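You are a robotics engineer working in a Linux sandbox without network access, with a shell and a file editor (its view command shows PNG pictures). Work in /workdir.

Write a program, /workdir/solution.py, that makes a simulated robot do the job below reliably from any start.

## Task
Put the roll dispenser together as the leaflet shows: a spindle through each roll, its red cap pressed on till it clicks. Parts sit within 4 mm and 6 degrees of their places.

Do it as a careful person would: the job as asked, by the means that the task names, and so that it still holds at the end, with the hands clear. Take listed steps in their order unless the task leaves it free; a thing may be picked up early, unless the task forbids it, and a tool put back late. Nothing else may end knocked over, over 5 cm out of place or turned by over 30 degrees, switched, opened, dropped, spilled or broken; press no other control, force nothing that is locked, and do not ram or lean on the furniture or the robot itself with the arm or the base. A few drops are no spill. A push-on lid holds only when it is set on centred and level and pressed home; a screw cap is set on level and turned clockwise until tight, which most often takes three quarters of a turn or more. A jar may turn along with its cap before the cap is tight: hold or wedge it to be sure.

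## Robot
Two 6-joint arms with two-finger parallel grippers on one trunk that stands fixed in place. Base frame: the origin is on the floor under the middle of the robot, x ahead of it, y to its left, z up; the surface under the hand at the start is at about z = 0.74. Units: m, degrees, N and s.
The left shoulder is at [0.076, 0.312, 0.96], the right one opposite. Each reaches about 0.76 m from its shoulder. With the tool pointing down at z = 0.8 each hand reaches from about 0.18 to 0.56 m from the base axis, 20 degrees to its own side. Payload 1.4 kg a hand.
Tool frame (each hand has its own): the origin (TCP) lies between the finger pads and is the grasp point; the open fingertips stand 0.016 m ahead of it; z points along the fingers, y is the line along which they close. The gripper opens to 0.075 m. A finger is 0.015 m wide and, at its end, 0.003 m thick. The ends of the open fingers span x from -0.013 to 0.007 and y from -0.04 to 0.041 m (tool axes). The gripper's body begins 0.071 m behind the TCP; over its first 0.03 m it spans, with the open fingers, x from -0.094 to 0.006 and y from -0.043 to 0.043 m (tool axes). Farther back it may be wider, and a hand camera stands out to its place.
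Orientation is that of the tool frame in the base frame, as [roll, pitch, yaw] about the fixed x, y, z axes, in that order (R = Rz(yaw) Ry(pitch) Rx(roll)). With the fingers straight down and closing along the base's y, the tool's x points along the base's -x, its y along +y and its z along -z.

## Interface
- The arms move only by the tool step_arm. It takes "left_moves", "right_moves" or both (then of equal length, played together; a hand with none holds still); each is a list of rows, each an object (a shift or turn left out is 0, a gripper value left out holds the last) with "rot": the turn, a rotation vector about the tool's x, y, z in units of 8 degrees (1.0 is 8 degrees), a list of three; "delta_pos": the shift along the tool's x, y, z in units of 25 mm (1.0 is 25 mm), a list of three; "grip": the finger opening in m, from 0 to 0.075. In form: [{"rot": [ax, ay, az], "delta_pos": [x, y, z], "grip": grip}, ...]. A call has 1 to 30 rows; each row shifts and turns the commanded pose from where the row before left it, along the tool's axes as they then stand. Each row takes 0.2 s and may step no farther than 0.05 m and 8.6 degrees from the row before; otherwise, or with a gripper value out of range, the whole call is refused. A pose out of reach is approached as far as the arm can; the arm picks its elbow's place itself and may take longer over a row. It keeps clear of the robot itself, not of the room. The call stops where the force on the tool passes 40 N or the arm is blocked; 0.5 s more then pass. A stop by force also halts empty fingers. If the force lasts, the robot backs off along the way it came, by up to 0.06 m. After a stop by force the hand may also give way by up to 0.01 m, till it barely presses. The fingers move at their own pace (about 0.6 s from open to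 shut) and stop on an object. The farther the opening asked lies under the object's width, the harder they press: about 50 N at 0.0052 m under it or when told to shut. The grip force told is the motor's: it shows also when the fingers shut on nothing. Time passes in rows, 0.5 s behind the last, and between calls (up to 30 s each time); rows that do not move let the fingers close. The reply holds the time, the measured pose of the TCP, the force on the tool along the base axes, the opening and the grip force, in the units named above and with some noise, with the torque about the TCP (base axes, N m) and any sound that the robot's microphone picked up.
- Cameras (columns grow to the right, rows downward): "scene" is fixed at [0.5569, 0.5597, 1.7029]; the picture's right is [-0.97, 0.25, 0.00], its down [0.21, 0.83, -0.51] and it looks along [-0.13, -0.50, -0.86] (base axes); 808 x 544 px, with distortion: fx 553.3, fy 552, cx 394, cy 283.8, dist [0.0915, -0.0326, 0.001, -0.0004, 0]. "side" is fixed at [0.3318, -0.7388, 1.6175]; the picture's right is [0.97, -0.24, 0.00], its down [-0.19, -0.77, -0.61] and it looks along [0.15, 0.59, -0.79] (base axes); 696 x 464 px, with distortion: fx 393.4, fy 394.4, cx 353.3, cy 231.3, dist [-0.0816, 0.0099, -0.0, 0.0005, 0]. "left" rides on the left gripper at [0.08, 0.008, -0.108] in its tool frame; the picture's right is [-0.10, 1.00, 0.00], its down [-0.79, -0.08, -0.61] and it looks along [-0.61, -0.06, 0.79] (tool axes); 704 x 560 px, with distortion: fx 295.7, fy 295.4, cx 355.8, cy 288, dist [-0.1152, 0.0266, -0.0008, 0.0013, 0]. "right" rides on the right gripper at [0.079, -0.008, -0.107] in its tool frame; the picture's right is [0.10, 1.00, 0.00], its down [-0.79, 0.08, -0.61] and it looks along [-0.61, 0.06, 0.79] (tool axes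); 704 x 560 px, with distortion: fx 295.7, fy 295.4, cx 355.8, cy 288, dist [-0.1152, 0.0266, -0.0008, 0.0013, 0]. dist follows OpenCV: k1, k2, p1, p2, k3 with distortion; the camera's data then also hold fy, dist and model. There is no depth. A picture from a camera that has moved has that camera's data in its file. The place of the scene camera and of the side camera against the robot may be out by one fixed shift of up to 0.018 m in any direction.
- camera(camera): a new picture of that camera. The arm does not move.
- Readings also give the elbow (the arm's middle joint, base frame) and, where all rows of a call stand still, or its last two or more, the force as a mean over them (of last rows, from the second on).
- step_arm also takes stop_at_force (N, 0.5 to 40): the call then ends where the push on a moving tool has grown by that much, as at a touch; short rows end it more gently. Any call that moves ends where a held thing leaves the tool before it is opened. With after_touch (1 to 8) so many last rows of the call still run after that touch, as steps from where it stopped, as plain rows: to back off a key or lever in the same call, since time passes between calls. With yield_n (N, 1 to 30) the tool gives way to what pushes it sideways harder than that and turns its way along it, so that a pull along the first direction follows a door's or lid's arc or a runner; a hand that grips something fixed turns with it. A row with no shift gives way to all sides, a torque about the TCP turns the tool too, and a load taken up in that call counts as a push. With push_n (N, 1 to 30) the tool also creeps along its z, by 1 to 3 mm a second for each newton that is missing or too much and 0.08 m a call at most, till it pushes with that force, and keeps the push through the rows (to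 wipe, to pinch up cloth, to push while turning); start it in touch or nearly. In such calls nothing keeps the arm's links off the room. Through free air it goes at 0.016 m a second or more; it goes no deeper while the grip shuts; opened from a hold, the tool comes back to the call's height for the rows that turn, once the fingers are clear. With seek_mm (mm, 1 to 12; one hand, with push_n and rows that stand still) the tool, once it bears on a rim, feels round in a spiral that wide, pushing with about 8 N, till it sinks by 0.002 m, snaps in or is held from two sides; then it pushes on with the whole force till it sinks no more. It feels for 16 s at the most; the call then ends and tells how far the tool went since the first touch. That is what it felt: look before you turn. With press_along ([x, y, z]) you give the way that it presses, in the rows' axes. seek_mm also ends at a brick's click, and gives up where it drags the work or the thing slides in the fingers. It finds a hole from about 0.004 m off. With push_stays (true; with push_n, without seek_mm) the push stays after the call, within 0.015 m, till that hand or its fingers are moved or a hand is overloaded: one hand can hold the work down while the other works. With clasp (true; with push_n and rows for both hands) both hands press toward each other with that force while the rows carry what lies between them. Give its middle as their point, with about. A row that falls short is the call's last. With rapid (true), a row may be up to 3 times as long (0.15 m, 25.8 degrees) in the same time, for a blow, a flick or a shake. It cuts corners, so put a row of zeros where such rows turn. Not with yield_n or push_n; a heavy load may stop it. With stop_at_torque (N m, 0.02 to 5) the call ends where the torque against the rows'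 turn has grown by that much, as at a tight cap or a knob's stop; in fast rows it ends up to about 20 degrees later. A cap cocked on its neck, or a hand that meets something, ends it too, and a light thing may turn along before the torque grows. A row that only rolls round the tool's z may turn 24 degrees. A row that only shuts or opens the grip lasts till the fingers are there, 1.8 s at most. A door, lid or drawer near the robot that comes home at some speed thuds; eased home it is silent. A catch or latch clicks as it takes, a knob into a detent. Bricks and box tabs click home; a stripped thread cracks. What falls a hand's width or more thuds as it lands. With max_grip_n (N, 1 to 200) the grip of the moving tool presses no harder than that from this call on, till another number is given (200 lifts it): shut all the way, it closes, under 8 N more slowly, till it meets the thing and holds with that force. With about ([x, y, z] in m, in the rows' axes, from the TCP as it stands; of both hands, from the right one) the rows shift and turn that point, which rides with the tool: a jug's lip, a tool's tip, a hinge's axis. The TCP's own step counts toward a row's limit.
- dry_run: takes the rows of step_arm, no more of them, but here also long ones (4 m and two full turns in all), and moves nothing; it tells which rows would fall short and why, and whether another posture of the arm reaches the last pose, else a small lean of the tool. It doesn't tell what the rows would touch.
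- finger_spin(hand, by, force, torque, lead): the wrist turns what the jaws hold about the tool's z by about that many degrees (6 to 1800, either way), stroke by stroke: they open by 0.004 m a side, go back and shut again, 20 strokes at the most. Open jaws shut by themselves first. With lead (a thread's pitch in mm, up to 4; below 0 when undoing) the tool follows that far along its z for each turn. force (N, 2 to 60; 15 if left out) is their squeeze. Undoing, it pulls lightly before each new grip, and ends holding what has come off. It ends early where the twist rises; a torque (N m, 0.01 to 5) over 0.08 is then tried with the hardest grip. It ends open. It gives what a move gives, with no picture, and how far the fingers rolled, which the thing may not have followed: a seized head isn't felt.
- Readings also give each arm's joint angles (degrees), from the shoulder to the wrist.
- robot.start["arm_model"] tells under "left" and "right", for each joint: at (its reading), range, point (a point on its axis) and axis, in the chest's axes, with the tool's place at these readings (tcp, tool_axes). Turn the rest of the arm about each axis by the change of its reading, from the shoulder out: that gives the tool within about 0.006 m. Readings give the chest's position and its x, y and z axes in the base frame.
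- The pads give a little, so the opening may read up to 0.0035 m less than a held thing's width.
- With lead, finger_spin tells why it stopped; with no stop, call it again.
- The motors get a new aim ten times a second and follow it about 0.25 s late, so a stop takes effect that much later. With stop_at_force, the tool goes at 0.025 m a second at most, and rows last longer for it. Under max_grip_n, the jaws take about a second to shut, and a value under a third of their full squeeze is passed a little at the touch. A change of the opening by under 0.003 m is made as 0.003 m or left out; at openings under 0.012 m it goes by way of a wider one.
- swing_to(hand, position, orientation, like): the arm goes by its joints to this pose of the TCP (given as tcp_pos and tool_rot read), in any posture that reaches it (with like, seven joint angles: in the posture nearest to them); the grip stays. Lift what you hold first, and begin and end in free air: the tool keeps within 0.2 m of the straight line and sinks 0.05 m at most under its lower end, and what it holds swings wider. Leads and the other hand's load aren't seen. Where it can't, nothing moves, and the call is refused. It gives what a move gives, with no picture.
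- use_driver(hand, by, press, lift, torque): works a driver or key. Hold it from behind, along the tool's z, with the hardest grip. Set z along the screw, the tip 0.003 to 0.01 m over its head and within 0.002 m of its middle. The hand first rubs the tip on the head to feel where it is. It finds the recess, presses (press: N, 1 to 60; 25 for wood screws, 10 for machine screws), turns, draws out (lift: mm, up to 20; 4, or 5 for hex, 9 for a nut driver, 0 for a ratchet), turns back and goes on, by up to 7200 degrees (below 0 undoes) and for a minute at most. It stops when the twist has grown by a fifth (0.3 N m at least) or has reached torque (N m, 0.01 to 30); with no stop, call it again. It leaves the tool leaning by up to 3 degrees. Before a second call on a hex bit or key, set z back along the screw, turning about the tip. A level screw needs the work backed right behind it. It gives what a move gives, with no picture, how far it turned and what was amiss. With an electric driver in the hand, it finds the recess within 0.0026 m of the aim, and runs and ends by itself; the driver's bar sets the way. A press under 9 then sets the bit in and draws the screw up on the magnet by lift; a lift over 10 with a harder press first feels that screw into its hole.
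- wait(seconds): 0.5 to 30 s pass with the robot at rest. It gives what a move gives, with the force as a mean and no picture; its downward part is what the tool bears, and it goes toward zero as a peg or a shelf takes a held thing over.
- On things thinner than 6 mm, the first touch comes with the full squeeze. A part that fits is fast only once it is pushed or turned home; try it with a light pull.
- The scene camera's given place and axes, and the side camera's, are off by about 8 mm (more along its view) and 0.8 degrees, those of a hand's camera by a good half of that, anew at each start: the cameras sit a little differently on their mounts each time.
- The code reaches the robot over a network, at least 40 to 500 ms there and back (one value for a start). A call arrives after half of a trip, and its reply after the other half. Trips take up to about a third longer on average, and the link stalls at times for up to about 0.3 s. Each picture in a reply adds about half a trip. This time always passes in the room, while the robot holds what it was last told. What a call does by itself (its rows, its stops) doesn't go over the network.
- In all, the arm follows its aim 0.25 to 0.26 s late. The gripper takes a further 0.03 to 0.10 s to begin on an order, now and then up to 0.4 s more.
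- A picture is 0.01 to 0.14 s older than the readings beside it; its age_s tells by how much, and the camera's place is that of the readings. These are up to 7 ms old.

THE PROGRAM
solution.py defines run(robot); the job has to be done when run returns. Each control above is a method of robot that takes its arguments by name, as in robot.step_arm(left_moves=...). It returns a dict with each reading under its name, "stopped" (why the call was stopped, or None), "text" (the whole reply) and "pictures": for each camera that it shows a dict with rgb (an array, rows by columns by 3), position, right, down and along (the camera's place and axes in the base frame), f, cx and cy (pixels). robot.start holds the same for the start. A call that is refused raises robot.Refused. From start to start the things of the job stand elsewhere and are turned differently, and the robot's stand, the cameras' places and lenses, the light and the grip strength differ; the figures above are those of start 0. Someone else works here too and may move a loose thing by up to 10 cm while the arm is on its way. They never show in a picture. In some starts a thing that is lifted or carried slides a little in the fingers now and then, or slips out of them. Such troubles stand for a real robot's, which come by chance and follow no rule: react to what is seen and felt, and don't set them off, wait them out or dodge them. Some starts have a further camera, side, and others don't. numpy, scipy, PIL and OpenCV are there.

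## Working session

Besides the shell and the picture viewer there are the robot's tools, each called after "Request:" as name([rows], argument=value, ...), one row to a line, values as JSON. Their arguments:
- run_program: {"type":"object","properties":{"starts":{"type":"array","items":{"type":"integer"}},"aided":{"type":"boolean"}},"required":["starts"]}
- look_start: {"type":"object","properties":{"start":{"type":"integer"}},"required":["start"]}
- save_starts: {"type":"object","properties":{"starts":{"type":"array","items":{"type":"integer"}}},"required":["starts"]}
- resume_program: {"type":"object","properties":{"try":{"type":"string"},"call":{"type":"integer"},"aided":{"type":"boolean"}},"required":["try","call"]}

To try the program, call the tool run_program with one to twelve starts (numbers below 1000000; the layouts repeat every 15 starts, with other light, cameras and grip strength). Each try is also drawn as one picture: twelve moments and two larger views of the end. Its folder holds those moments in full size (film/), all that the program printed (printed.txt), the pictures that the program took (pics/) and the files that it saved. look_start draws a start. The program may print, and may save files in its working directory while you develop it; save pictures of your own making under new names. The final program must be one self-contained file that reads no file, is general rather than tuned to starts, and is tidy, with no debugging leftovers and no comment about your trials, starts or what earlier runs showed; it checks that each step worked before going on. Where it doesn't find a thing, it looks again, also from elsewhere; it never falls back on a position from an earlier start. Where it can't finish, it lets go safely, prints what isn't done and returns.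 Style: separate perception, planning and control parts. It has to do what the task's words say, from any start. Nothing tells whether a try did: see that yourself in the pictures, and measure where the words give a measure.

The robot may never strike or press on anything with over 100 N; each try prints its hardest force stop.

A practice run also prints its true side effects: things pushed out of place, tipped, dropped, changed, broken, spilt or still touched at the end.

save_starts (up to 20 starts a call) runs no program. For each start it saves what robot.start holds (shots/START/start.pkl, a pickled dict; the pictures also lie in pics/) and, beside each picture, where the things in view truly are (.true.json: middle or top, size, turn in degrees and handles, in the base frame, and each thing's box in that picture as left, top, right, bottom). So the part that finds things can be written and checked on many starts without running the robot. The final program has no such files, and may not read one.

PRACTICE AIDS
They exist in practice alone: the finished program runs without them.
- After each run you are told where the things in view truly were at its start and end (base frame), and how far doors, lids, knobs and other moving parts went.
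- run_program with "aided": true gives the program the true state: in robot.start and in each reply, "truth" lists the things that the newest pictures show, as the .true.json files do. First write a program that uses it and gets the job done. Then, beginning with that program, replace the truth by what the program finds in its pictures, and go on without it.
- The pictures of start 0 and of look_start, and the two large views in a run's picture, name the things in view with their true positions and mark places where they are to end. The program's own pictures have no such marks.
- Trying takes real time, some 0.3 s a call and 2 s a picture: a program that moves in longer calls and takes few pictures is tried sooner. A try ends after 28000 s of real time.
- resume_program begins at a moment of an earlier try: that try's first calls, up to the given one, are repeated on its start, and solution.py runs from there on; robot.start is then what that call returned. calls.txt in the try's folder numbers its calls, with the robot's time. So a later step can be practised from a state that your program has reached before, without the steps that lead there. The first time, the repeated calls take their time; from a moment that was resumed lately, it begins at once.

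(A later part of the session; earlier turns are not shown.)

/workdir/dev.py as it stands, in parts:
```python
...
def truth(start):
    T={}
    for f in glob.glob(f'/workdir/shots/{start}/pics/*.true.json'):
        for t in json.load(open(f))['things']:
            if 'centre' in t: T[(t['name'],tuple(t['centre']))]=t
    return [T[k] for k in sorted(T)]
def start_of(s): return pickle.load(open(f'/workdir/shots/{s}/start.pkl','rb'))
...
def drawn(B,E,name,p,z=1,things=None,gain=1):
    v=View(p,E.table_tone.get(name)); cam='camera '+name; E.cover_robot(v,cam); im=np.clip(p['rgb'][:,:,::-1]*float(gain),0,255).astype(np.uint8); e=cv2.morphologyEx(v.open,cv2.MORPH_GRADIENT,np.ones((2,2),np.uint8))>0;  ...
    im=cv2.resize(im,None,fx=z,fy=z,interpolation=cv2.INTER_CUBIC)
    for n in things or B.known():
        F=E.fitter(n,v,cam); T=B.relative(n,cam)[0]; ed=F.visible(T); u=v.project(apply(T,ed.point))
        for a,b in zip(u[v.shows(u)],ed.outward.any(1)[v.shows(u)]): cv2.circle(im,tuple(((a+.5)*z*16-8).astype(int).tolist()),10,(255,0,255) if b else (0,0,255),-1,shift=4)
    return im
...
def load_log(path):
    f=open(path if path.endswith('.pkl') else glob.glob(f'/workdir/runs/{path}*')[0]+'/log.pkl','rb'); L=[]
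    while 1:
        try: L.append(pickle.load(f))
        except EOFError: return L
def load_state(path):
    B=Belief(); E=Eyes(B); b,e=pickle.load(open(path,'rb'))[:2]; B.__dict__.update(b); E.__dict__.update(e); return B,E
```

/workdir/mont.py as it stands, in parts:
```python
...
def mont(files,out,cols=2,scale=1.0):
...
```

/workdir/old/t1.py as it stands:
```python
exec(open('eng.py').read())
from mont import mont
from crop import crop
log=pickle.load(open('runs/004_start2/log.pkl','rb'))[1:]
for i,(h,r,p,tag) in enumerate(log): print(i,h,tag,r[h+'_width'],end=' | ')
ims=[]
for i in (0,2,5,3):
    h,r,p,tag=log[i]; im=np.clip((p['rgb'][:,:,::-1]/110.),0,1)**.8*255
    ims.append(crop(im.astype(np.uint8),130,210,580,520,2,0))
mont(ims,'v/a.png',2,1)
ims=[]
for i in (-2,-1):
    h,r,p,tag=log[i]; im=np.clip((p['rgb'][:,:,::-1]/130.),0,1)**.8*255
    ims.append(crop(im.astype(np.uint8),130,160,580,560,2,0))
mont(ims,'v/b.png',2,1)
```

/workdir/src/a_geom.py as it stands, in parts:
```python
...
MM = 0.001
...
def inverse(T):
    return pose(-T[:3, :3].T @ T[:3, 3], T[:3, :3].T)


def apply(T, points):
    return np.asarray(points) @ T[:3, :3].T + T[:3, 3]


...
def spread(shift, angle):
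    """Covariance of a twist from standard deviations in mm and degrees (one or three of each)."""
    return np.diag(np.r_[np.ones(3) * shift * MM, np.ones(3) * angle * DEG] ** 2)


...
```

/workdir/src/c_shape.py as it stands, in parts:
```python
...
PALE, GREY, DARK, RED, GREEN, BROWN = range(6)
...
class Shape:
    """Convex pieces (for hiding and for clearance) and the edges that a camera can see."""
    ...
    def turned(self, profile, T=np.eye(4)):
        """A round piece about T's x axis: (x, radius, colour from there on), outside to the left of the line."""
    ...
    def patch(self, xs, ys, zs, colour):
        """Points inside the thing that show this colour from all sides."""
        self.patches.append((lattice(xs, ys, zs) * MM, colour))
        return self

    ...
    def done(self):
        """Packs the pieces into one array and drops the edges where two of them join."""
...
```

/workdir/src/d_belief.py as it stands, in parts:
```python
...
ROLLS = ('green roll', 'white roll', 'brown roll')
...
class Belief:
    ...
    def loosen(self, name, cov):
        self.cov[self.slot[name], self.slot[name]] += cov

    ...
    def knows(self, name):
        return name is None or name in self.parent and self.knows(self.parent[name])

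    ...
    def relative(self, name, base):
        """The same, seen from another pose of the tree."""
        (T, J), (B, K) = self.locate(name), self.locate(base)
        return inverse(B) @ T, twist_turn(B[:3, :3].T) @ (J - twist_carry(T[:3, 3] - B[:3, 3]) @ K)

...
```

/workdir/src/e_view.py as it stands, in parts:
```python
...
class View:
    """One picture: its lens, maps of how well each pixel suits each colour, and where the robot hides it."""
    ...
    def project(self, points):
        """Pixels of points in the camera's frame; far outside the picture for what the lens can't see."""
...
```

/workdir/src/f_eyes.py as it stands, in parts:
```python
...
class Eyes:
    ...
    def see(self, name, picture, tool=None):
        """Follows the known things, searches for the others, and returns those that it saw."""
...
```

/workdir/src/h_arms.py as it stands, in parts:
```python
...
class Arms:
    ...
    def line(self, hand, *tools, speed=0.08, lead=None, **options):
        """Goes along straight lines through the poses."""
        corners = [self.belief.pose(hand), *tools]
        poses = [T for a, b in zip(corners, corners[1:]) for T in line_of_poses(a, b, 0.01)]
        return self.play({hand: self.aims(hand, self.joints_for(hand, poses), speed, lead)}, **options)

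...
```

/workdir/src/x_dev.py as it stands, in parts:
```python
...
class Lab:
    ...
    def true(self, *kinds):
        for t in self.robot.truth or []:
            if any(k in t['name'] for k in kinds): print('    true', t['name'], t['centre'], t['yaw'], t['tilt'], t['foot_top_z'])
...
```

```bash
cd /workdir && ls runs/007_start7 && sed -n 100,200p runs/007_start7/printed.txt | cut -c1-260
```

```text
calls.txt
cap2.pkl
film
film.png
hold1.pkl
hold2.pkl
lined2.pkl
log.pkl
on2.pkl
pics
pre10.pkl
pre16.pkl
pre19.pkl
pre2.pkl
pre24.pkl
pre26.pkl
pre30.pkl
pre34.pkl
pre37.pkl
pre39.pkl
pre43.pkl
pre45.pkl
pre54.pkl
pre57.pkl
pre59.pkl
pre63.pkl
pre70.pkl
pre77.pkl
pre8.pkl
pre84.pkl
pre90.pkl
printed.txt
rolls.pkl
solution.py
spindle1.pkl
spindle2.pkl
through1.pkl
through2.pkl
   lead [ 0.7  0.3  0.2 -2.9  4.7 -1.4]
  look left 54 s2:3,3,-12/-9 frame:6,-2,1/0 white:6,-3,0/0 ['spindle 2']
    tip [-110.    -2.2  -25.4] knob [132.9  -1.7  -2.6] roll [-0.8 -0.2  0.3]
    true dispenser frame [0.414, 0.04, 0.769] -89.0 0 [0.74, 0.798]
    true baking paper refill [0.37, 0.044, 0.776] 91.0 0 [0.754, 0.798]
    true cling film refill [0.43, 0.042, 0.776] -89.0 45 [0.745, 0.807]
    true food bag refill [0.49, 0.043, 0.776] 91.0 2 [0.754, 0.799]
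    true spindle [0.37, 0.036, 0.776] 1.0 90 [0.76, 0.792]
    true spindle [0.431, 0.012, 0.775] 10.0 91 [0.757, 0.792]
    true spindle [0.57, -0.248, 0.761] 2.0 90 [0.746, 0.776]
    true spindle rest [0.509, -0.239, 0.752] -88.0 0 [0.74, 0.764]
open right t222.3 F [-0.8, -1.2, 0.6] M [-0.07, 0.03, 0.06] w41.8 0.2 [ 2.6 20.1  2.2  5.  -0.6 -0.1] 
  look right 57 s2:6,24,2/-10 frame:6,-2,0/0 ['spindle 2']
    tip [-131.6    0.    -0. ] knob [112.4   0.   -0. ] roll [-0.8 -0.2  0.4]
    true spindle [0.37, 0.036, 0.776] 1.0 90 [0.76, 0.792]
    true spindle [0.43, 0.012, 0.774] 11.0 91 [0.757, 0.792]
    true spindle [0.57, -0.248, 0.761] 2.0 90 [0.746, 0.776]
    true spindle rest [0.509, -0.239, 0.752] -88.0 0 [0.74, 0.764]
SAVED spindle1 after call 57 t 224.1
  look left 59 c3:10,-1,0/0 
down left t233.1 F [-0.2, 0.1, 1.4] M [-0.03, 0.03, -0.05] w43.7 0.0 [ 0.7  0.8  1.   0.4  0.4 -0.3] 
shut left t234.7 F [2.0, 2.9, 1.6] M [0.05, 0.01, -0.04] w26.7 59.3 [ 0.1 -0.2  1.3  0.   0.3  0.1] 
  look left 63 c3:10,-2,1/0 
   in hand [ 0.3 -0.1 -0.7 -0.1  0.7  0.3]
    true end cap [0.391, 0.436, 0.819] -7.0 90 [0.803, 0.835]
    true end cap [0.443, 0.444, 0.754] 10.0 90 [0.738, 0.77]
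    true end cap [0.611, 0.448, 0.754] 16.0 90 [0.738, 0.77]
knob right t243.0 F [-1.3, 0.2, 2.5] M [0.13, 0.0, 0.03] w26.7 59.5 [-1.   1.1 -0.7  0.3  0.4  0.2] 
  look left 70 c3:8,-3,-1/4 s1:7,-3,0/-1 frame:6,-2,0/0 ['frame']
    tip [-128.5    1.2   -0. ] knob [115.5   0.1  -0.4] roll [-1.  -0.1 -0. ]
lined left t250.3 F [-0.2, 1.4, -1.1] M [-0.01, 0.0, -0.06] w26.7 58.8 [ 0.4 -0.2 -0.2 -0.2 -0.   0. ] 
SAVED lined2 after call 73 t 250.3
on left t251.4 F [0.3, -0.7, -0.3] M [0.0, 0.0, -0.04] w26.7 59.0 [-0.7  0.5 -0.1 -0.2  0.4 -0.1] 
   lead [-0.1 -0.2 -0.1 -0.   0.1  0.1] cap [-140.5  -44.7   35.4]
on left t252.6 F [1.3, 0.2, -1.9] M [-0.02, -0.01, 0.0] w26.7 59.0 [ 0.3  0.8 -0.8  0.2 -0.3  0.3] 
   lead [-0.2 -0.  -0.4  0.6 -0.1 -0.2] cap [-133.9  -43.6   34.7]
on left t253.7 F [-1.6, -0.5, -0.3] M [0.04, 0.03, -0.01] w26.7 58.8 [ 0.7  0.8 -0.7  0.2  0.2 -0.1] 
   lead [-0.3 -0.3  0.   0.1 -0.3  0. ] cap [-128.8  -43.3   34.8]
  look left 77 c3:8,-2,0/3 s1:7,-3,0/-1 frame:6,-2,0/0 ['spindle 1']
    true end cap [0.367, 0.168, 0.776] -3.0 89 [0.76, 0.793]
    true end cap [0.443, 0.444, 0.754] 10.0 90 [0.738, 0.77]
    true end cap [0.611, 0.448, 0.754] 16.0 90 [0.738, 0.77]
SAVED on2 after call 77 t 253.7
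F 5 cap [-127.4  -44.3   35.7]
   left t256.1 F [2.9, 6.1, -1.2] M [0.01, -0.01, -0.04] w26.7 59.4 [ 0.7 -0.8  0.5 -0.  -0.4  0.2] 
      lead [-0.3  0.3 -0.4  0.5 -3.2 -0.4] tau [-1.6 -0.  -0.1 -0.  -0.6 -0. ]
   right t256.1 F [-2.7, -6.3, 1.4] M [0.02, 0.0, 0.03] w26.7 59.0 [-0.8  1.9 -0.1  0.1  0.5  0.3] 
      lead [ 0.2 -0.4  0.4 -1.9  2.6 -0.1] tau [ 1.5 -0.2 -0.5 -0.2  0.6  0. ]
F 10 cap [-125.6  -44.    35.7]
   left t257.2 F [1.3, 11.3, -2.7] M [-0.1, 0.05, -0.12] w26.7 59.1 [ 1.  -2.6  0.5 -0.5 -0.7  0. ]  ('heard', 'snap')
      lead [-0.6  0.1 -0.5  1.  -5.9 -0.4] tau [-3.1 -0.1 -0.1 -0.1 -1.2 -0. ]
   right t257.2 F [-1.4, -11.6, 2.0] M [0.03, -0.08, -0.07] w26.7 59.2 [-1.1  2.9  0.7  0.5  0.4  0.4]  ('heard', 'snap')
      lead [ 0.6 -0.4  0.1 -2.7  5.2  0. ] tau [ 3.1 -0.4 -1.  -0.4  1.1  0. ]
F 15 cap [-124.5  -44.3   36.5]
   left t258.6 F [2.1, 18.4, 1.2] M [-0.09, 0.06, -0.16] w26.7 58.4 [ 0.7 -3.7  1.2 -0.8 -0.7 -0.3] 
      lead [-1.   0.1 -0.3  0.6 -8.8 -0.2] tau [-4.7 -0.1 -0.2 -0.1 -1.8 -0. ]
   right t258.6 F [-0.4, -18.4, 2.5] M [-0.28, 0.03, 0.04] w26.7 59.0 [-1.3  3.8  1.5  0.8  0.4  0.6] 
      lead [ 1.  -0.5 -0.  -3.9  7.7 -0.1] tau [ 4.6 -0.7 -1.4 -0.7  1.7  0. ]
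F 20 cap [-123.5  -44.7   36.9]
   left t259.7 F [0.0, 21.9, -0.1] M [0.12, -0.03, 0.01] w26.7 58.8 [ 0.3 -4.7  1.6 -1.  -0.7 -0.5] 
      lead [ -1.3   0.   -0.3   0.3 -11.8  -0. ] tau [-6.2 -0.1 -0.2 -0.1 -2.4 -0. ]
   right t259.7 F [-2.1, -21.2, 2.5] M [-0.24, 0.02, 0.04] w26.7 59.1 [-1.4  5.   1.6  1.   0.4  0.8] 
      lead [ 1.3 -0.6 -0.  -5.  10.4 -0.1] tau [ 6.1 -0.9 -1.9 -0.9  2.2  0. ]
F 25 cap [-122.1  -45.1   37.4]
   left t260.9 F [3.8, 30.5, -1.0] M [-0.03, -0.01, -0.2] w26.7 58.7 [-0.1 -6.1  2.1 -1.1 -0.7 -0.5] 
      lead [ -1.6   0.1  -0.4   0.3 -14.9  -0.3] tau [-7.8 -0.2 -0.3 -0.1 -3.  -0. ]
   right t260.9 F [-2.9, -28.8, 0.3] M [0.03, -0.03, 0.02] w26.7 59.0 [-1.8  6.   2.4  1.1  0.5  1. ] 
      lead [ 1.6 -0.7  0.1 -6.6 13.1 -0.2] tau [ 7.6 -1.1 -2.4 -1.1  2.8  0. ]
F 30 cap [-120.8  -45.4   37.5]
   left t262.1 F [0.6, 35.4, -0.4] M [0.05, 0.0, -0.1] w26.7 58.8 [-0.4 -7.3  2.2 -1.3 -0.8 -0.7] 
      lead [ -1.9   0.1  -0.5   0.5 -17.8  -0.3] tau [-9.4 -0.2 -0.3 -0.2 -3.7 -0. ]
   right t262.1 F [-2.0, -35.2, -1.4] M [-0.06, 0.01, 0.07] w26.7 59.5 [-2.1  7.3  3.   1.3  0.3  1.1] 
      lead [ 1.8 -0.7 -0.2 -7.3 15.9 -0.1] tau [ 9.2 -1.3 -2.9 -1.3  3.3  0. ]
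  look left 84 c3:6,-8,1/0 s1:7,-2,0/0 frame:6,-2,0/0 ['spindle 1', 'frame']
    true dispenser frame [0.414, 0.04, 0.769] -89.0 0 [0.74, 0.798]
    true spindle [0.37, 0.035, 0.776] 0.0 90 [0.76, 0.792]
    true spindle [0.43, 0.013, 0.774] 10.0 91 [0.757, 0.792]
    true spindle [0.57, -0.248, 0.761] 2.0 90 [0.746, 0.776]
    true end cap [0.368, 0.166, 0.776] 0.0 90 [0.761, 0.792]
    true end cap [0.443, 0.444, 0.754] 10.0 90 [0.738, 0.77]
    true end cap [0.611, 0.448, 0.754] 16.0 90 [0.738, 0.77]
    true spindle rest [0.509, -0.239, 0.752] -88.0 0 [0.74, 0.764]
relaxed left t265.3 F [-0.1, 9.7, 3.3] M [-0.27, 0.02, -0.08] w26.7 59.0 [ 1.3 -2.1 -1.3  0.3 -1.2 -0.1] 
relaxed right t265.3 F [-0.4, -9.7, 6.6] M [-0.14, -0.01, 0.0] w26.7 59.1 [-1.4  1.7 -0.7  0.1  0.7  0.6] 
  look left 90 c3:7,-2,-1/0 s1:7,-3,0/-1 frame:6,-2,0/0 ['spindle 1']
    true dispenser frame [0.414, 0.04, 0.769] -89.0 0 [0.74, 0.798]
    true baking paper refill [0.37, 0.044, 0.776] 91.0 0 [0.754, 0.798]
    true cling film refill [0.43, 0.042, 0.776] -89.0 45 [0.745, 0.807]
    true food bag refill [0.49, 0.044, 0.776] 91.0 2 [0.754, 0.799]
    true spindle [0.37, 0.036, 0.776] 1.0 90 [0.76, 0.792]
    true spindle [0.43, 0.013, 0.774] 9.0 91 [0.757, 0.792]
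    true spindle [0.57, -0.248, 0.761] 2.0 90 [0.746, 0.776]
    true end cap [0.368, 0.167, 0.776] 1.0 90 [0.76, 0.791]
    true end cap [0.443, 0.444, 0.754] 10.0 90 [0.738, 0.77]
    true end cap [0.611, 0.448, 0.754] 16.0 90 [0.738, 0.77]
    true spindle rest [0.509, -0.239, 0.752] -88.0 0 [0.74, 0.764]
    tip [-128.5    1.1   -0.2] knob [115.5   0.1  -0.4] roll [-1.1 -0.1 -0. ]
cap [-126.9  -44.9   34.7]
SAVED cap2 after call 90 t 270.7
```

View /workdir/runs/007_start7/film.png

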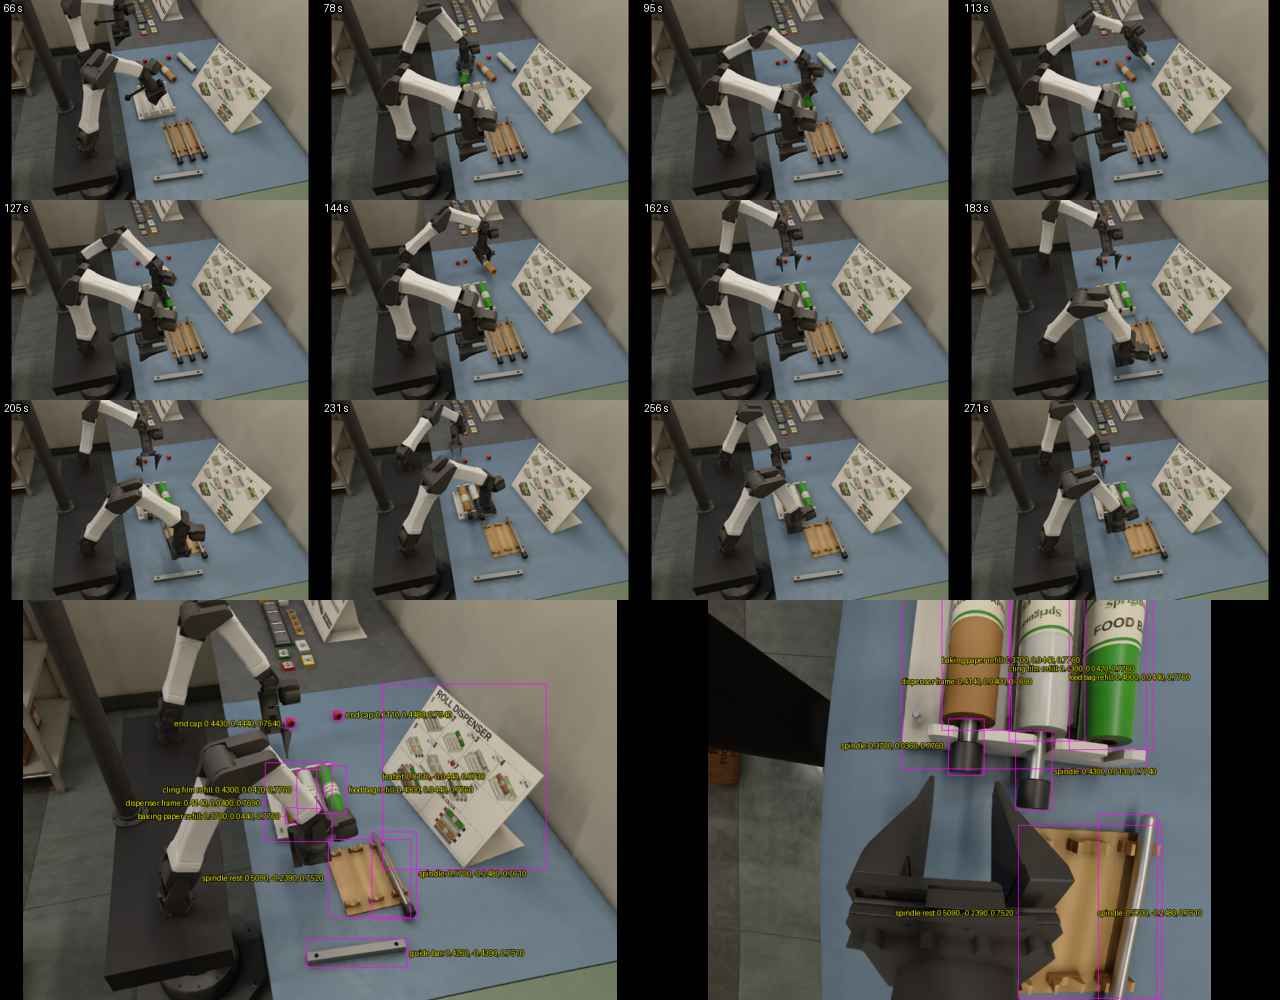

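```bash
cd /workdir && sed -n 1,100p runs/007_start7/printed.txt | grep -v "true spindle \[0.5\|true spindle rest" | cut -c1-200; ls runs/007_start7/pics | tr '\n' ' '
```

```text
brown roll left cost 0.3 [0. 0. 8.] [ 0.  0. -1.] [np.int64(24), np.int64(6)] plan 0.4s
  look left 2 brown:9,-3,0/-1 
down left t138.5 F [-0.6, 0.4, 1.8] M [-0.03, 0.03, 0.02] w57.8 0.1 [ 2.5  0.   3.1 -0.1 -0.2 -0.4] 
shut left t142.3 F [0.9, -0.7, 1.0] M [0.01, 0.0, 0.0] w43.7 17.9 [ 1.1  0.8  1.7  0.1 -0.4  0.3] 
lift left t144.1 F [0.2, -0.6, -2.5] M [-0.01, -0.03, 0.0] w43.7 17.0  
   lead [-0.1 -0.  -1.1  0.8 -0.3 -0.4]
  look left 8 brown:7,-2,3/-1 
   in hand [-2.  -0.1 -1.3  0.   0.2  0.3]
    true baking paper refill [0.551, 0.294, 0.823] -73.0 1 [0.801, 0.846]
    true cling film refill [0.43, 0.042, 0.776] -89.0 45 [0.745, 0.807]
    true food bag refill [0.49, 0.043, 0.776] 91.0 2 [0.754, 0.799]
  look left 10 brown:7,-6,0/0 frame:6,-2,0/0 
over left t152.9 F [1.9, -3.0, -0.5] M [0.0, 0.08, 0.02] w43.7 17.5 [ 0.1  1.1 -0.2 -0.2  0.1 -0.1] 
near left t154.7 F [-0.7, -0.1, 0.1] M [0.0, 0.03, 0.01] w43.7 17.6 [ 0.4  0.1  2.3 -0.5 -0.2 -0.1] 
in left t155.8 F [-1.9, 2.9, 2.6] M [-0.13, 0.01, -0.05] w43.7 18.2 [-0.4  0.6 -1.4  0.4 -0.  -0.4] 
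open left t157.0 F [-0.2, -0.6, 0.8] M [-0.02, 0.0, 0.0] w52.7 0.1 [ 0.   1.1 -1.3  0.5  0.1 -0.3] 
  look left 16 brown:7,-6,-2/0 frame:7,-2,0/0 
    true dispenser frame [0.414, 0.04, 0.769] -89.0 0 [0.74, 0.798]
    true baking paper refill [0.37, 0.044, 0.776] 91.0 0 [0.754, 0.798]
    true cling film refill [0.43, 0.042, 0.776] -89.0 45 [0.745, 0.807]
    true food bag refill [0.49, 0.043, 0.776] 91.0 2 [0.754, 0.799]
   in frame [-0.5  0.2 -1.   0.   1.3 -0. ]
SAVED rolls after call 16 t 158.9
  look right 19 s1:2,-2,1/0 
down right t167.6 F [-0.5, -0.7, 0.9] M [-0.01, 0.04, 0.02] w44.0 0.1 [ 0.5 -1.   2.4 -0.4  0.2 -0.3] 
shut right t169.6 F [1.0, -0.4, 0.3] M [0.0, 0.02, -0.02] w27.0 58.9 [ 0.5 -0.3 -0.7  0.4  0.2 -0.4] 
lift right t171.8 F [3.0, -1.0, -1.0] M [-0.05, -0.01, -0.01] w27.0 59.1 [ 0.7 -0.3 -2.1 -0.2 -0.  -0.1] 
   lead [-0.  -0.7  0.5  0.3  0.3  0.1]
  look right 24 s1:5,-4,-6/-21 
   in hand [-3.9  0.2  3.1  0.5 -2.5 -0.4]
    true spindle [0.448, -0.253, 0.818] 23.0 91 [0.802, 0.834]
SAVED hold2 after call 24 t 171.8
  look left 26 s1:3,-3,0/46 frame:6,-2,0/0 
   in hand [-1.9  0.1 -0.3  0.6 -0.  -0.5]
    tip [111.9  -5.9  55.7] knob [355.7  -2.6  46.7] roll [-0.5  0.1 -0.9]
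    tip [110.    1.2  28.8] knob [354.    1.3  29.5] roll [-0.5  0.1 -0.9]
slot right t179.8 F [-1.7, -0.3, 0.9] M [-0.05, 0.02, -0.07] w27.0 58.9  
    tip [106.   -1.   -1.1] knob [350.   -0.6  -0.3] roll [-0.5  0.1 -0.9]
  look left 30 s1:4,-2,-1/-4 frame:6,-2,0/0 
   in hand [-2.   0.1 -0.2  0.7 -0.1 -0.4]
    tip [106.1  -0.4  -1.5] knob [350.1  -0.5  -0.4] roll [-0.5  0.1 -0.8]
enter right t183.2 F [1.6, -0.1, -1.7] M [-0.1, -0.01, 0.0] w27.0 58.8  
    tip [70.8 -0.5 -1.1] knob [314.8  -0.2  -1.5] roll [-0.5  0.1 -0.8]
   lead [ 0.  -1.   0.7  0.1  0.6 -0.2]
through right t186.4 F [2.0, -0.7, -1.3] M [-0.08, 0.01, -0.01] w27.0 58.9  
    tip [-88.1  -0.2   1.2] knob [155.9  -1.3   2.5] roll [-0.5  0.1 -0.8]
   lead [ 0.2 -0.4  0.1  0.3  0.9 -0.1]
SAVED through2 after call 32 t 186.4
home right t188.8 F [-1.4, -7.4, 3.1] M [0.21, 0.01, 0.05] w27.0 58.8  
    tip [-129.1   -1.9   -2.1] knob [114.9  -1.3  -0. ] roll [-0.5  0.1 -0.8]
   lead [ 0.3 -0.4  0.2 -0.4  1.2 -0.4]
  look left 34 s1:5,-2,-2/-9 frame:6,-2,0/0 brown:6,-6,-1/-1 ['spindle 1']
    tip [-129.1   -2.    -2.1] knob [114.9  -1.3  -0. ] roll [-0.5 -0.  -0.7]
    true dispenser frame [0.414, 0.04, 0.769] -89.0 0 [0.74, 0.798]
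    true baking paper refill [0.37, 0.044, 0.776] 91.0 0 [0.754, 0.798]
    true cling film refill [0.43, 0.042, 0.776] -89.0 45 [0.745, 0.807]
    true food bag refill [0.49, 0.043, 0.776] 91.0 2 [0.754, 0.799]
    true spindle [0.37, 0.036, 0.777] 10.0 90 [0.761, 0.792]
open right t191.2 F [-1.4, -2.2, 1.6] M [0.01, -0.01, 0.07] w41.8 0.0 [-0.4  2.9  1.3  0.7  0.1  0.1] 
  look right 37 s1:6,-2,0/0 frame:6,-2,0/0 
    tip [-129.     0.     0.1] knob [115.   -0.2   0.2] roll [-1.2  0.1  0.1]
    true spindle [0.37, 0.036, 0.776] 1.0 90 [0.76, 0.792]
SAVED spindle2 after call 37 t 193.0
  look right 39 s2:4,-4,0/0 
down right t199.2 F [-2.7, 1.2, 0.7] M [0.01, 0.02, 0.01] w44.8 0.0 [-0.6  0.4  0.4  0.2 -0.   0.5] 
shut right t200.4 F [2.6, -0.7, 2.3] M [0.06, -0.01, 0.01] w26.7 59.1 [-0.5  1.  -0.7  0.6  0.2  0.4] 
lift right t202.6 F [2.7, -1.0, -1.3] M [-0.08, 0.01, 0.03] w26.7 58.8 [-1.6 -1.2 -3.5 -0.4  0.1 -0. ] 
   lead [ 0.1 -0.5 -0.2  0.8 -0.3 -0.3]
  look right 43 s2:2,-2,14/-8 
   in hand [  4.9  -0.1 -12.9   0.    5.9  -0.4]
    true spindle [0.37, 0.036, 0.776] 1.0 90 [0.76, 0.792]
SAVED hold1 after call 43 t 202.6
  look left 45 s2:4,0,8/-53 frame:6,-2,0/0 
   in hand [ 4.5  0.1 -8.1 -0.7  3.8 -0.2]
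    tip [113.2   1.8  35.6] knob [357.    0.5  45.2] roll [-0.8 -0.2  0.4]
    tip [109.6   1.1  28.7] knob [353.6   1.3  29.2] roll [-0.8 -0.2  0.4]
slot right t212.4 F [1.5, 0.2, 0.6] M [0.12, 0.02, -0.06] w26.7 59.2  
    tip [100.1  -2.4  12.6] knob [343.9  -1.2   3.4] roll [-0.8 -0.2  0.4]
enter right t214.3 F [1.0, -0.7, -0.6] M [0.2, 0.02, 0.02] w26.7 59.5  
    tip [68.3 -2.3  3.7] knob [312.3  -1.1   0.1] roll [-0.8 -0.2  0.4]
   lead [ 0.1 -0.8  0.5 -0.2 -1.  -0.4]
through right t217.4 F [-0.6, -0.7, -0.4] M [-0.01, -0.05, 0.03] w26.7 59.5  
    tip [-86.9  -1.1   0.9] knob [157.   -0.2   3.7] roll [-0.8 -0.2  0.4]
   lead [ 0.2  0.  -0.2  0.1 -0.2 -0.7]
SAVED through1 after call 52 t 217.4
home right t219.8 F [-0.7, -12.9, 11.6] M [0.14, 0.02, 0.22] w26.7 59.5  
    tip [-110.    -2.2  -25.4] knob [132.9  -1.7  -2.6] roll [-0.8 -0.2  0.4]
   lead [ 0.7  0.3  0.2 -2.9  4.7 -1.4]
085_left.json 085_left.png 088_left.json 088_left.png 095_left.json 095_left.png 097_left.json 097_left.png 104_left.json 104_left.png 108_right.json 108_right.png 114_right.json 114_right.png 116_left.json 116_left.png 120_left.json 120_left.png 125_left.json 125_left.png 129_right.json 129_right.png 131_right.json 131_right.png 135_right.json 135_right.png 138_left.json 138_left.png 148_left.json 148_left.png 151_right.json 151_right.png 154_left.json 154_left.png 158_left.json 158_left.png 166_left.json 166_left.png 173_left.json 173_left.png 181_left.json 181_left.png 188_left.json 188_left.png 
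```

```bash
cd /workdir && cat mont.py crop.py top.py t1.py && python3 -c "
exec(open('dev.py').read())
for t in truth(7): print(t)
" | cut -c1-330
```

```text
import sys,cv2,numpy as np,os
def mont(files,out,cols=2,scale=1.0):
    ims=[]
    for f in files:
        im=cv2.imread(f) if isinstance(f,str) else f
        if isinstance(f,str): cv2.putText(im,os.path.basename(f),(5,20),0,0.6,(0,255,255),2)
        ims.append(cv2.resize(im,None,fx=scale,fy=scale,interpolation=cv2.INTER_AREA if scale<1 else cv2.INTER_CUBIC))
    h=max(i.shape[0] for i in ims); w=max(i.shape[1] for i in ims)
    rows=(len(ims)+cols-1)//cols
    M=np.zeros((rows*h,cols*w,3),np.uint8)
    for k,i in enumerate(ims):
        M[k//cols*h:k//cols*h+i.shape[0],k%cols*w:k%cols*w+i.shape[1]]=i
    cv2.imwrite(out,M)
if __name__=='__main__':
    mont(sys.argv[4:],sys.argv[1],int(sys.argv[2]),float(sys.argv[3]))
import sys,cv2,numpy as np
def crop(f,x0,y0,x1,y1,s,gain=True,grid=20):
    im=cv2.imread(f) if isinstance(f,str) else f
    c=im[y0:y1,x0:x1].astype(np.float32)
    if gain:
        lo,hi=np.percentile(c,[3,99.8]); c=np.clip((c-lo)/(hi-lo),0,1)**gain*255
    c=cv2.resize(c,None,fx=s,fy=s,interpolation=cv2.INTER_CUBIC).clip(0,255).astype(np.uint8)
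    for x in range((x0//grid+1)*grid,x1,grid):
        X=int((x-x0+.5)*s); cv2.line(c,(X,0),(X,8),(0,0,255),1); cv2.putText(c,str(x),(X-12,20),0,0.4,(0,0,255),1)
        for y in range((y0//grid+1)*grid,y1,grid):
            cv2.circle(c,(X,int((y-y0+.5)*s)),1,(0,0,255),-1)
    for y in range((y0//grid+1)*grid,y1,grid):
        Y=int((y-y0+.5)*s); cv2.putText(c,str(y),(0,Y+4),0,0.4,(0,0,255),1)
    return c
if __name__=='__main__':
    a=sys.argv
    cv2.imwrite(a[2],crop(a[1],*map(int,a[3:7]),float(a[7]),float(a[8]) if len(a)>8 else 1))
exec(open('dev.py').read())
LEAF={}
def true_poses(TR):
    P={}; used={}
    for t in TR:
        names=KIND.get(t['name'])
        if not names: continue
        n=names[used.get(t['name'],0)]; used[t['name']]=used.get(t['name'],0)+1
        c=np.array(t['centre']); yaw=t['yaw']-(90 if n in SPINDLES+CAPS else 0)
        if n in('frame','rest'): c[2]=t['foot_top_z'][0]
        P[n]=flat_pose(*c,yaw*DEG)
    return P
SH=make_shapes()
COL={'frame':(230,230,230),'rest':(60,120,170),'green roll':(0,170,0),'white roll':(255,255,255),'brown roll':(40,90,160),'bar':(130,130,130),'leaflet':(200,220,220)}
def topview(P,title='',S=420,extra=()):
    im=np.full((int(.85*S),int(1.5*S),3),(120,90,60),np.uint8)
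    px=lambda p:np.c_[(0.75-p[:,1])*S,(0.88-p[:,0])*S].astype(np.int32)
    for h in HANDS:
        c=px(shoulder(h)[None])[0].tolist()
        for r in (.48,.6): cv2.circle(im,c,int(r*S),(160,130,100),1)
    items=[(n,SH[n],T) for n,T in sorted(P.items(),key=lambda kv:(kv[0] not in('frame','rest'),kv[0] not in SPINDLES))]+list(extra)
    for n,sh,T in items:
        for k,c in enumerate(sh.corners):
            col=COL.get(n,(0,0,220) if n in CAPS else (170,170,170) if k==0 else (20,20,20))
            h=cv2.convexHull(px(apply(T,c))); cv2.fillConvexPoly(im,h,col); cv2.polylines(im,[h],True,(60,60,60),1)
        if n=='frame': cv2.arrowedLine(im,*px(apply(T,[(0,-.09,0),(.1,-.09,0)])).tolist(),(0,0,255),2)
        if n in CAPS: cv2.line(im,*px(apply(T,[(0,0,0),(.03,0,0)])).tolist(),(0,255,255),1)
    cv2.putText(im,title,(5,20),0,.7,(0,255,255),2)
    return im
if __name__=='__main__':
    mont([topview(true_poses(truth(s)),str(s)) for s in range(15)],'v/a.png',3,1.0)
exec(open('dev.py').read())
ims=[]
for s in map(int,sys.argv[2:]):
    st=start_of(s); B,E=fresh(st,sys.argv[1]=='v'); tt=[]
    for c in ('scene','side','right','left'):
        t=time.time(); seen=E.see(c,st['pictures'][c],read_pose(st,c) if c in HANDS else None); tt.append('%.1fs/%d'%(time.time()-t,len(seen)))
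        if c in('scene','left'): print(s,compare(B,truth(s)),*(tt if c=='left' else []))
    ims.append(drawn(B,E,'scene',st['pictures']['scene']))
mont(ims,'v/a.png',3,.75)
{'name': 'baking paper refill', 'centre': [0.553, 0.294, 0.762], 'size': [0.2, 0.044, 0.044], 'yaw': -73.0, 'tilt': 0, 'foot_top_z': [0.74, 0.784], 'box': [285, 340, 295, 368]}
{'name': 'cling film refill', 'centre': [0.713, 0.355, 0.762], 'size': [0.2, 0.044, 0.044], 'yaw': 105.0, 'tilt': 0, 'foot_top_z': [0.74, 0.784], 'box': [285, 391, 339, 424]}
{'name': 'dispenser frame', 'centre': [0.534, 0.027, 0.769], 'size': [0.226, 0.208, 0.058], 'yaw': -89.0, 'tilt': 0, 'foot_top_z': [0.74, 0.798], 'box': [-4, 310, 167, 420]}
{'name': 'end cap', 'centre': [0.39, 0.435, 0.754], 'size': [0.028, 0.028, 0.024], 'yaw': -7.0, 'tilt': 90, 'foot_top_z': [0.738, 0.77], 'box': [292, 274, 312, 295]}
{'name': 'end cap', 'centre': [0.443, 0.444, 0.754], 'size': [0.028, 0.028, 0.024], 'yaw': 10.0, 'tilt': 90, 'foot_top_z': [0.738, 0.77], 'box': [303, 301, 325, 323]}
{'name': 'end cap', 'centre': [0.611, 0.448, 0.754], 'size': [0.028, 0.028, 0.024], 'yaw': 16.0, 'tilt': 90, 'foot_top_z': [0.738, 0.77], 'box': [321, 369, 338, 386]}
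{'name': 'food bag refill', 'centre': [0.419, 0.291, 0.762], 'size': [0.2, 0.044, 0.044], 'yaw': -111.0, 'tilt': 0, 'foot_top_z': [0.74, 0.784], 'box': [127, 280, 229, 326]}
{'name': 'guide bar', 'centre': [0.426, -0.439, 0.751], 'size': [0.22, 0.02, 0.022], 'yaw': -4.0, 'tilt': 0, 'foot_top_z': [0.74, 0.762]}
{'name': 'spindle', 'centre': [0.45, -0.252, 0.761], 'size': [0.028, 0.028, 0.266], 'yaw': 2.0, 'tilt': 90, 'foot_top_z': [0.746, 0.776]}
{'name': 'spindle', 'centre': [0.51, -0.25, 0.761], 'size': [0.028, 0.028, 0.266], 'yaw': 2.0, 'tilt': 90, 'foot_top_z': [0.746, 0.776]}
{'name': 'spindle', 'centre': [0.57, -0.248, 0.761], 'size': [0.028, 0.028, 0.266], 'yaw': 2.0, 'tilt': 90, 'foot_top_z': [0.746, 0.776], 'box': [-4, 376, 19, 384]}
{'name': 'spindle rest', 'centre': [0.509, -0.239, 0.752], 'size': [0.2, 0.16, 0.024], 'yaw': -88.0, 'tilt': 0, 'foot_top_z': [0.74, 0.764], 'box': [-4, 339, 22, 377]}
```

```bash
cd /workdir && cat > t6.py <<'E'
exec(open('dev.py').read())
L=load_log('007')
ims=[]
for i in (2,8,10,16,59,70):
    name,kw,r=L[i]; c=kw['camera']; p=r['pictures'][c]
    B,E=load_state(f'runs/007_start7/pre{i}.pkl')
    E.see(c,p)
    ims.append(drawn(B,E,c,p,1))
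cv2.imwrite('v/a.png',np.vstack([np.hstack(ims[:3]),np.hstack(ims[3:])]))
E
python3 t6.py
```

```text
(no output)
```

View /workdir/v/a.png

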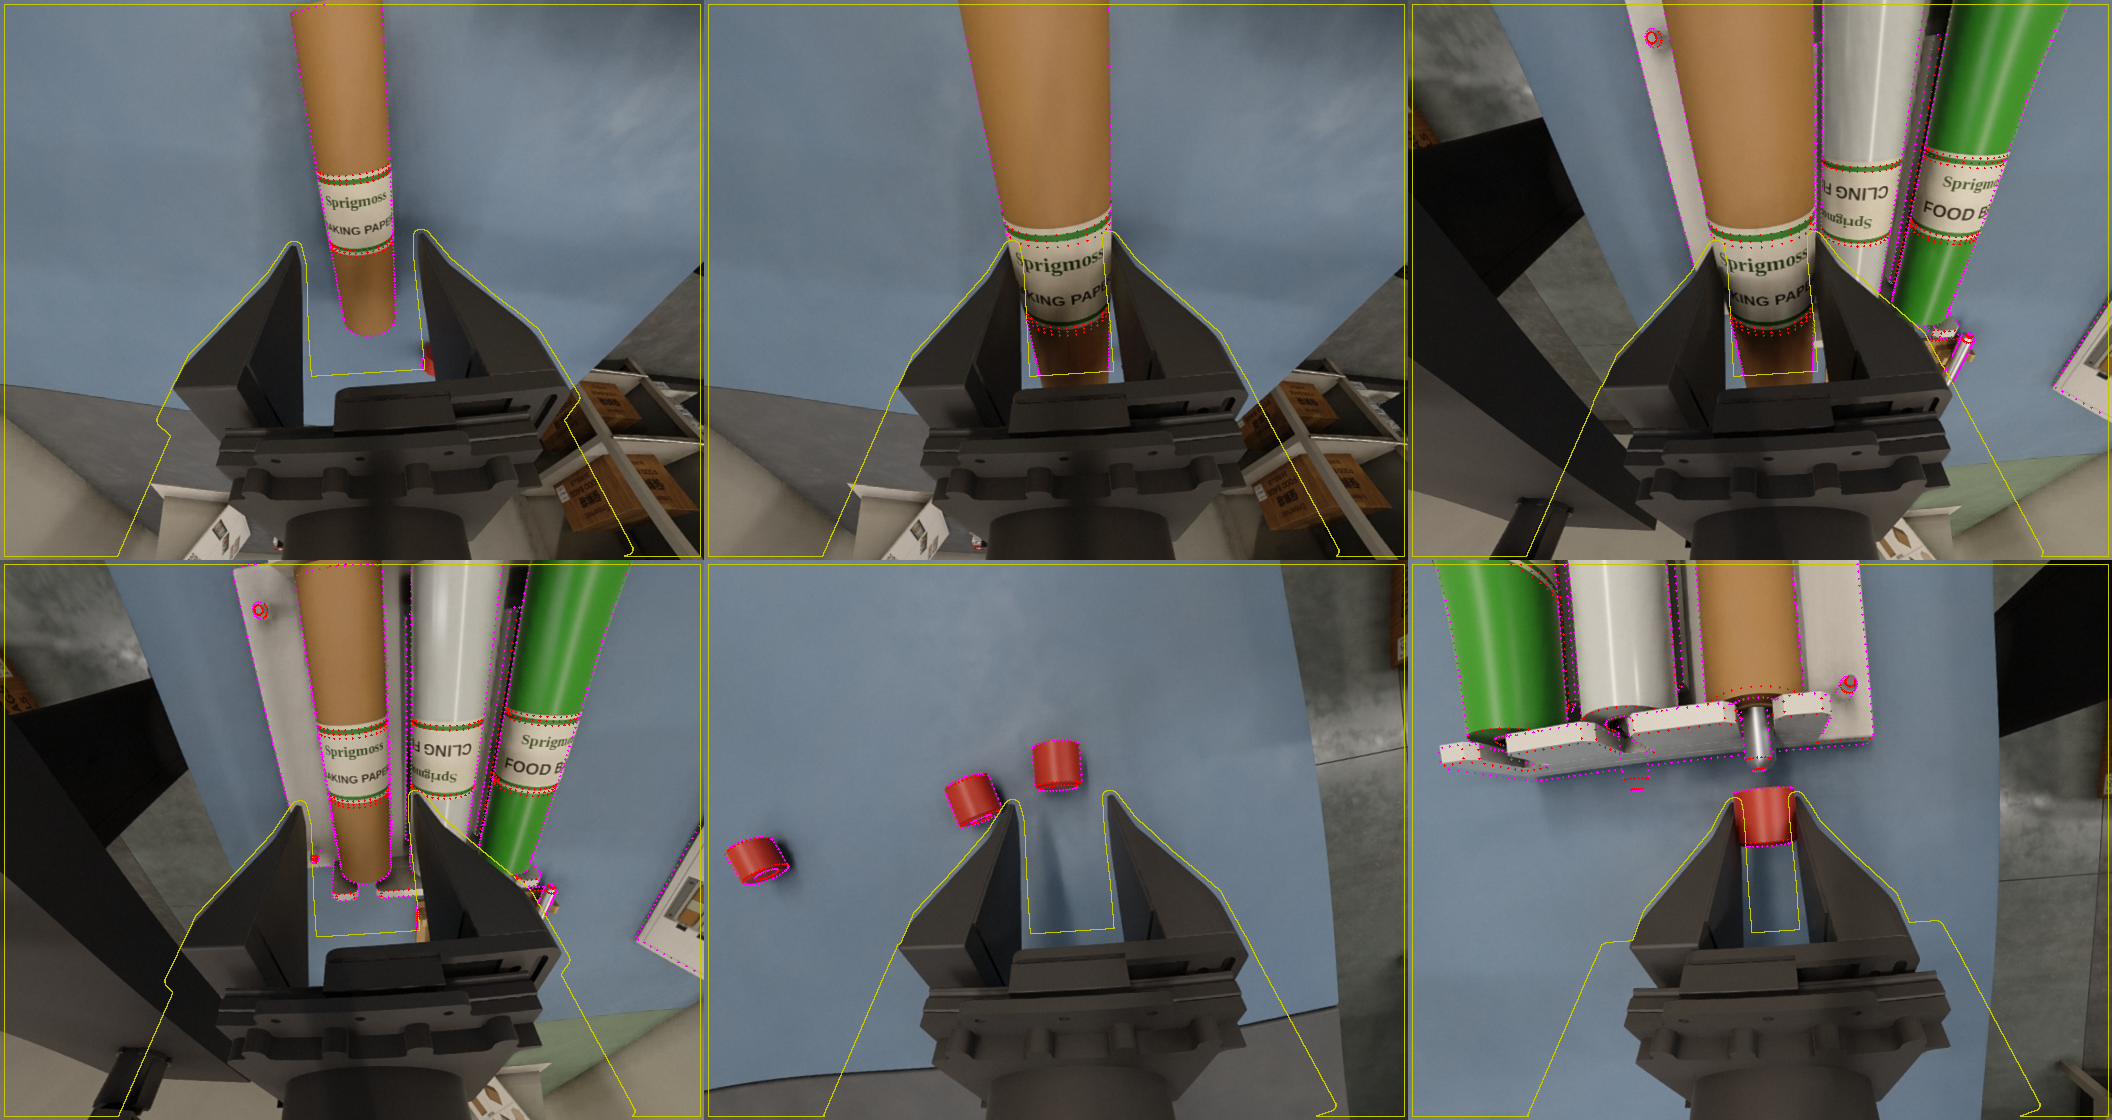

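```bash
cd /workdir && cat > t6.py <<'E'
exec(open('dev.py').read())
from crop import crop
rows=[]
def unroll(B,c,p,n):
    v=View(p); T=B.relative(n,'camera '+c)[0]; eye=inverse(T)[:3,3]; a0=np.arctan2(eye[2],eye[1])
    xs=np.arange(-110,110.01,.125); an=a0+np.linspace(-.6,.6,70)
    P=np.stack(np.broadcast_arrays(xs[None]*MM,.022*np.cos(an)[:,None],.022*np.sin(an)[:,None]),-1)
    u=v.project(apply(T,P)).astype(np.float32)
    im=cv2.remap(p['rgb'][:,:,::-1].copy(),u,None,cv2.INTER_CUBIC)
    for x in range(-110,111,10): cv2.line(im,(int((x+110)*8),0),(int((x+110)*8),10 if x%50 else 20),(0,0,255),1)
    for x in range(-30,31,1): cv2.line(im,(int((x+110)*8),66 if x%5 else 60),(int((x+110)*8),70),(0,0,255),1)
    return im
for run,ii in (('007',(2,16,26,34)),('006',range(1,70))):
  L=load_log(run)
  for i in ii:
    if i>=len(L) or L[i][0]!='camera' or not os.path.exists(glob.glob(f'runs/{run}*')[0]+f'/pre{i}.pkl'): continue
    name,kw,r=L[i]; c=kw['camera']; p=r['pictures'][c]
    B,E=load_state(glob.glob(f'runs/{run}*')[0]+f'/pre{i}.pkl')
    for n,col in zip(ROLLS,(GREEN,PALE,BROWN)):
        rim=GREY if col==PALE else col
        B.shapes[n]=Shape().turned([(-70,12,BROWN),(-100,12,BROWN),(-100,22,rim),(100,22,rim),(100,12,BROWN),(70,12,BROWN)]).patch((-92, -65, -38, 38, 65, 92), (-14, 14), [0], col).done()
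        if B.knows(n): B.loosen(n,spread(3,0))
    seen=E.see(c,p)
    for n in ROLLS:
        if n in seen and len(rows)<14: rows.append(unroll(B,c,p,n)); print(run,i,n)
cv2.imwrite('v/a.png',np.vstack(rows))
E
python3 t6.py
```

```text
007 2 brown roll
007 16 green roll
007 16 white roll
007 16 brown roll
007 26 green roll
007 26 white roll
007 26 brown roll
007 34 green roll
007 34 brown roll
```

View /workdir/v/a.png

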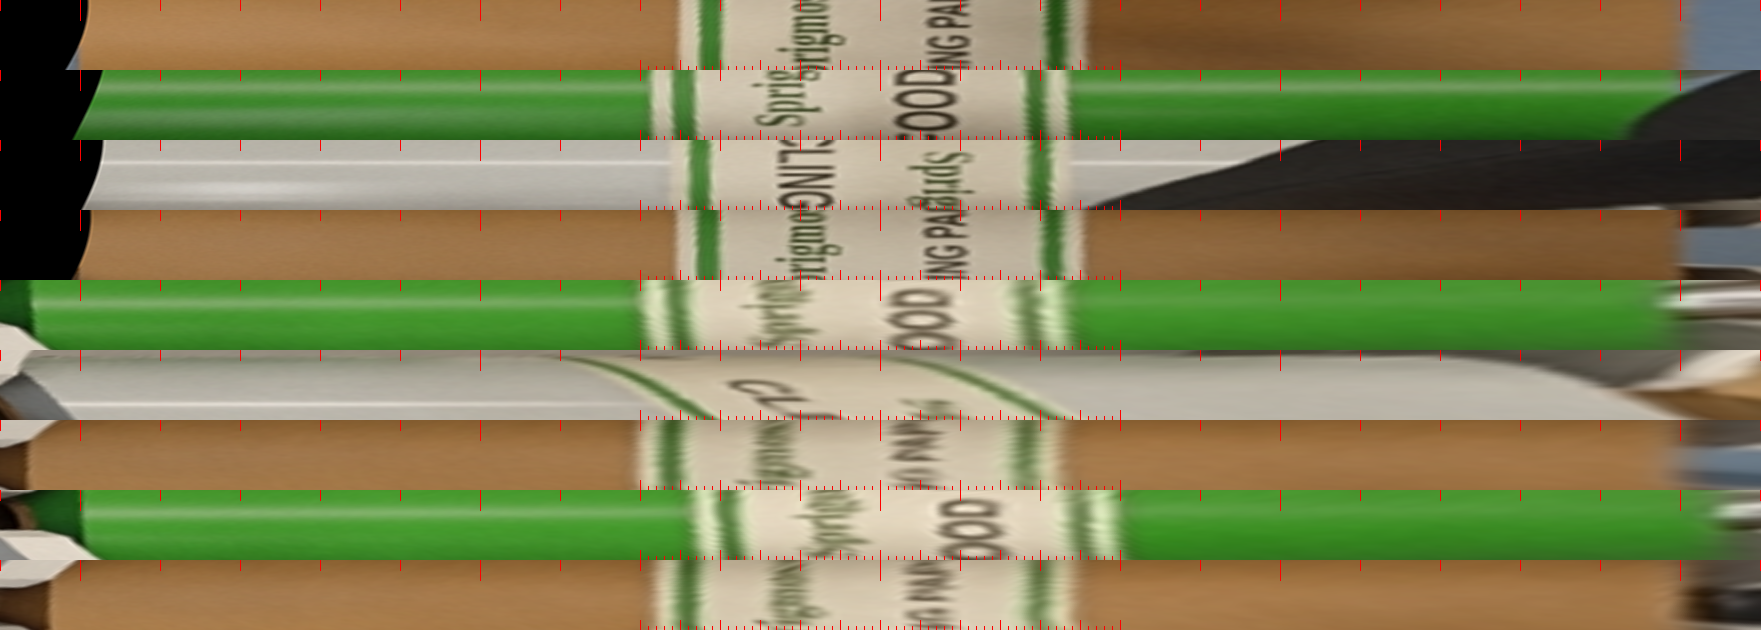

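```bash
cd /workdir && cat > t6.py <<'E'
exec(open('dev.py').read())
exec(open('top.py').read().split("if __name__")[0].split('\n',1)[1])
tiles=[]
def tile(p,box,tag):
    l,t,r,b=box; cx,cy=(l+r)//2,(t+b)//2; h=max(r-l,b-t)*3//4+3
    if cx-h<0 or cy-h<0 or cx+h>p['rgb'].shape[1] or cy+h>p['rgb'].shape[0]: return
    im=cv2.resize(p['rgb'][cy-h:cy+h,cx-h:cx+h,::-1],(130,130),interpolation=cv2.INTER_CUBIC); cv2.putText(im,tag,(2,12),0,.4,(0,255,255),1); tiles.append(im)
for s in (0,1,2,3,5,7,9,12):
    st=start_of(s)
    for c in ('side','left','right'):
        f=glob.glob(f'shots/{s}/pics/*{c}.true.json')[0]
        for t in json.load(open(f))['things']:
            if t['name']=='end cap' and 'box' in t: tile(st['pictures'][c],t['box'],f'{s} {c}')
tiles=tiles[:48]
for run in ('005','006','007'):
  for i,(name,kw,r) in enumerate(load_log(run)):
    if name=='camera':
        c=kw['camera']
        for t in r['truth']:
            if t['name']=='end cap' and 'box' in t and len(tiles)<96: tile(r['pictures'][c],t['box'],f'{run} {i} {c[0]}')
mont(tiles,'v/a.png',12)
E
python3 t6.py
```

```text
(no output)
```

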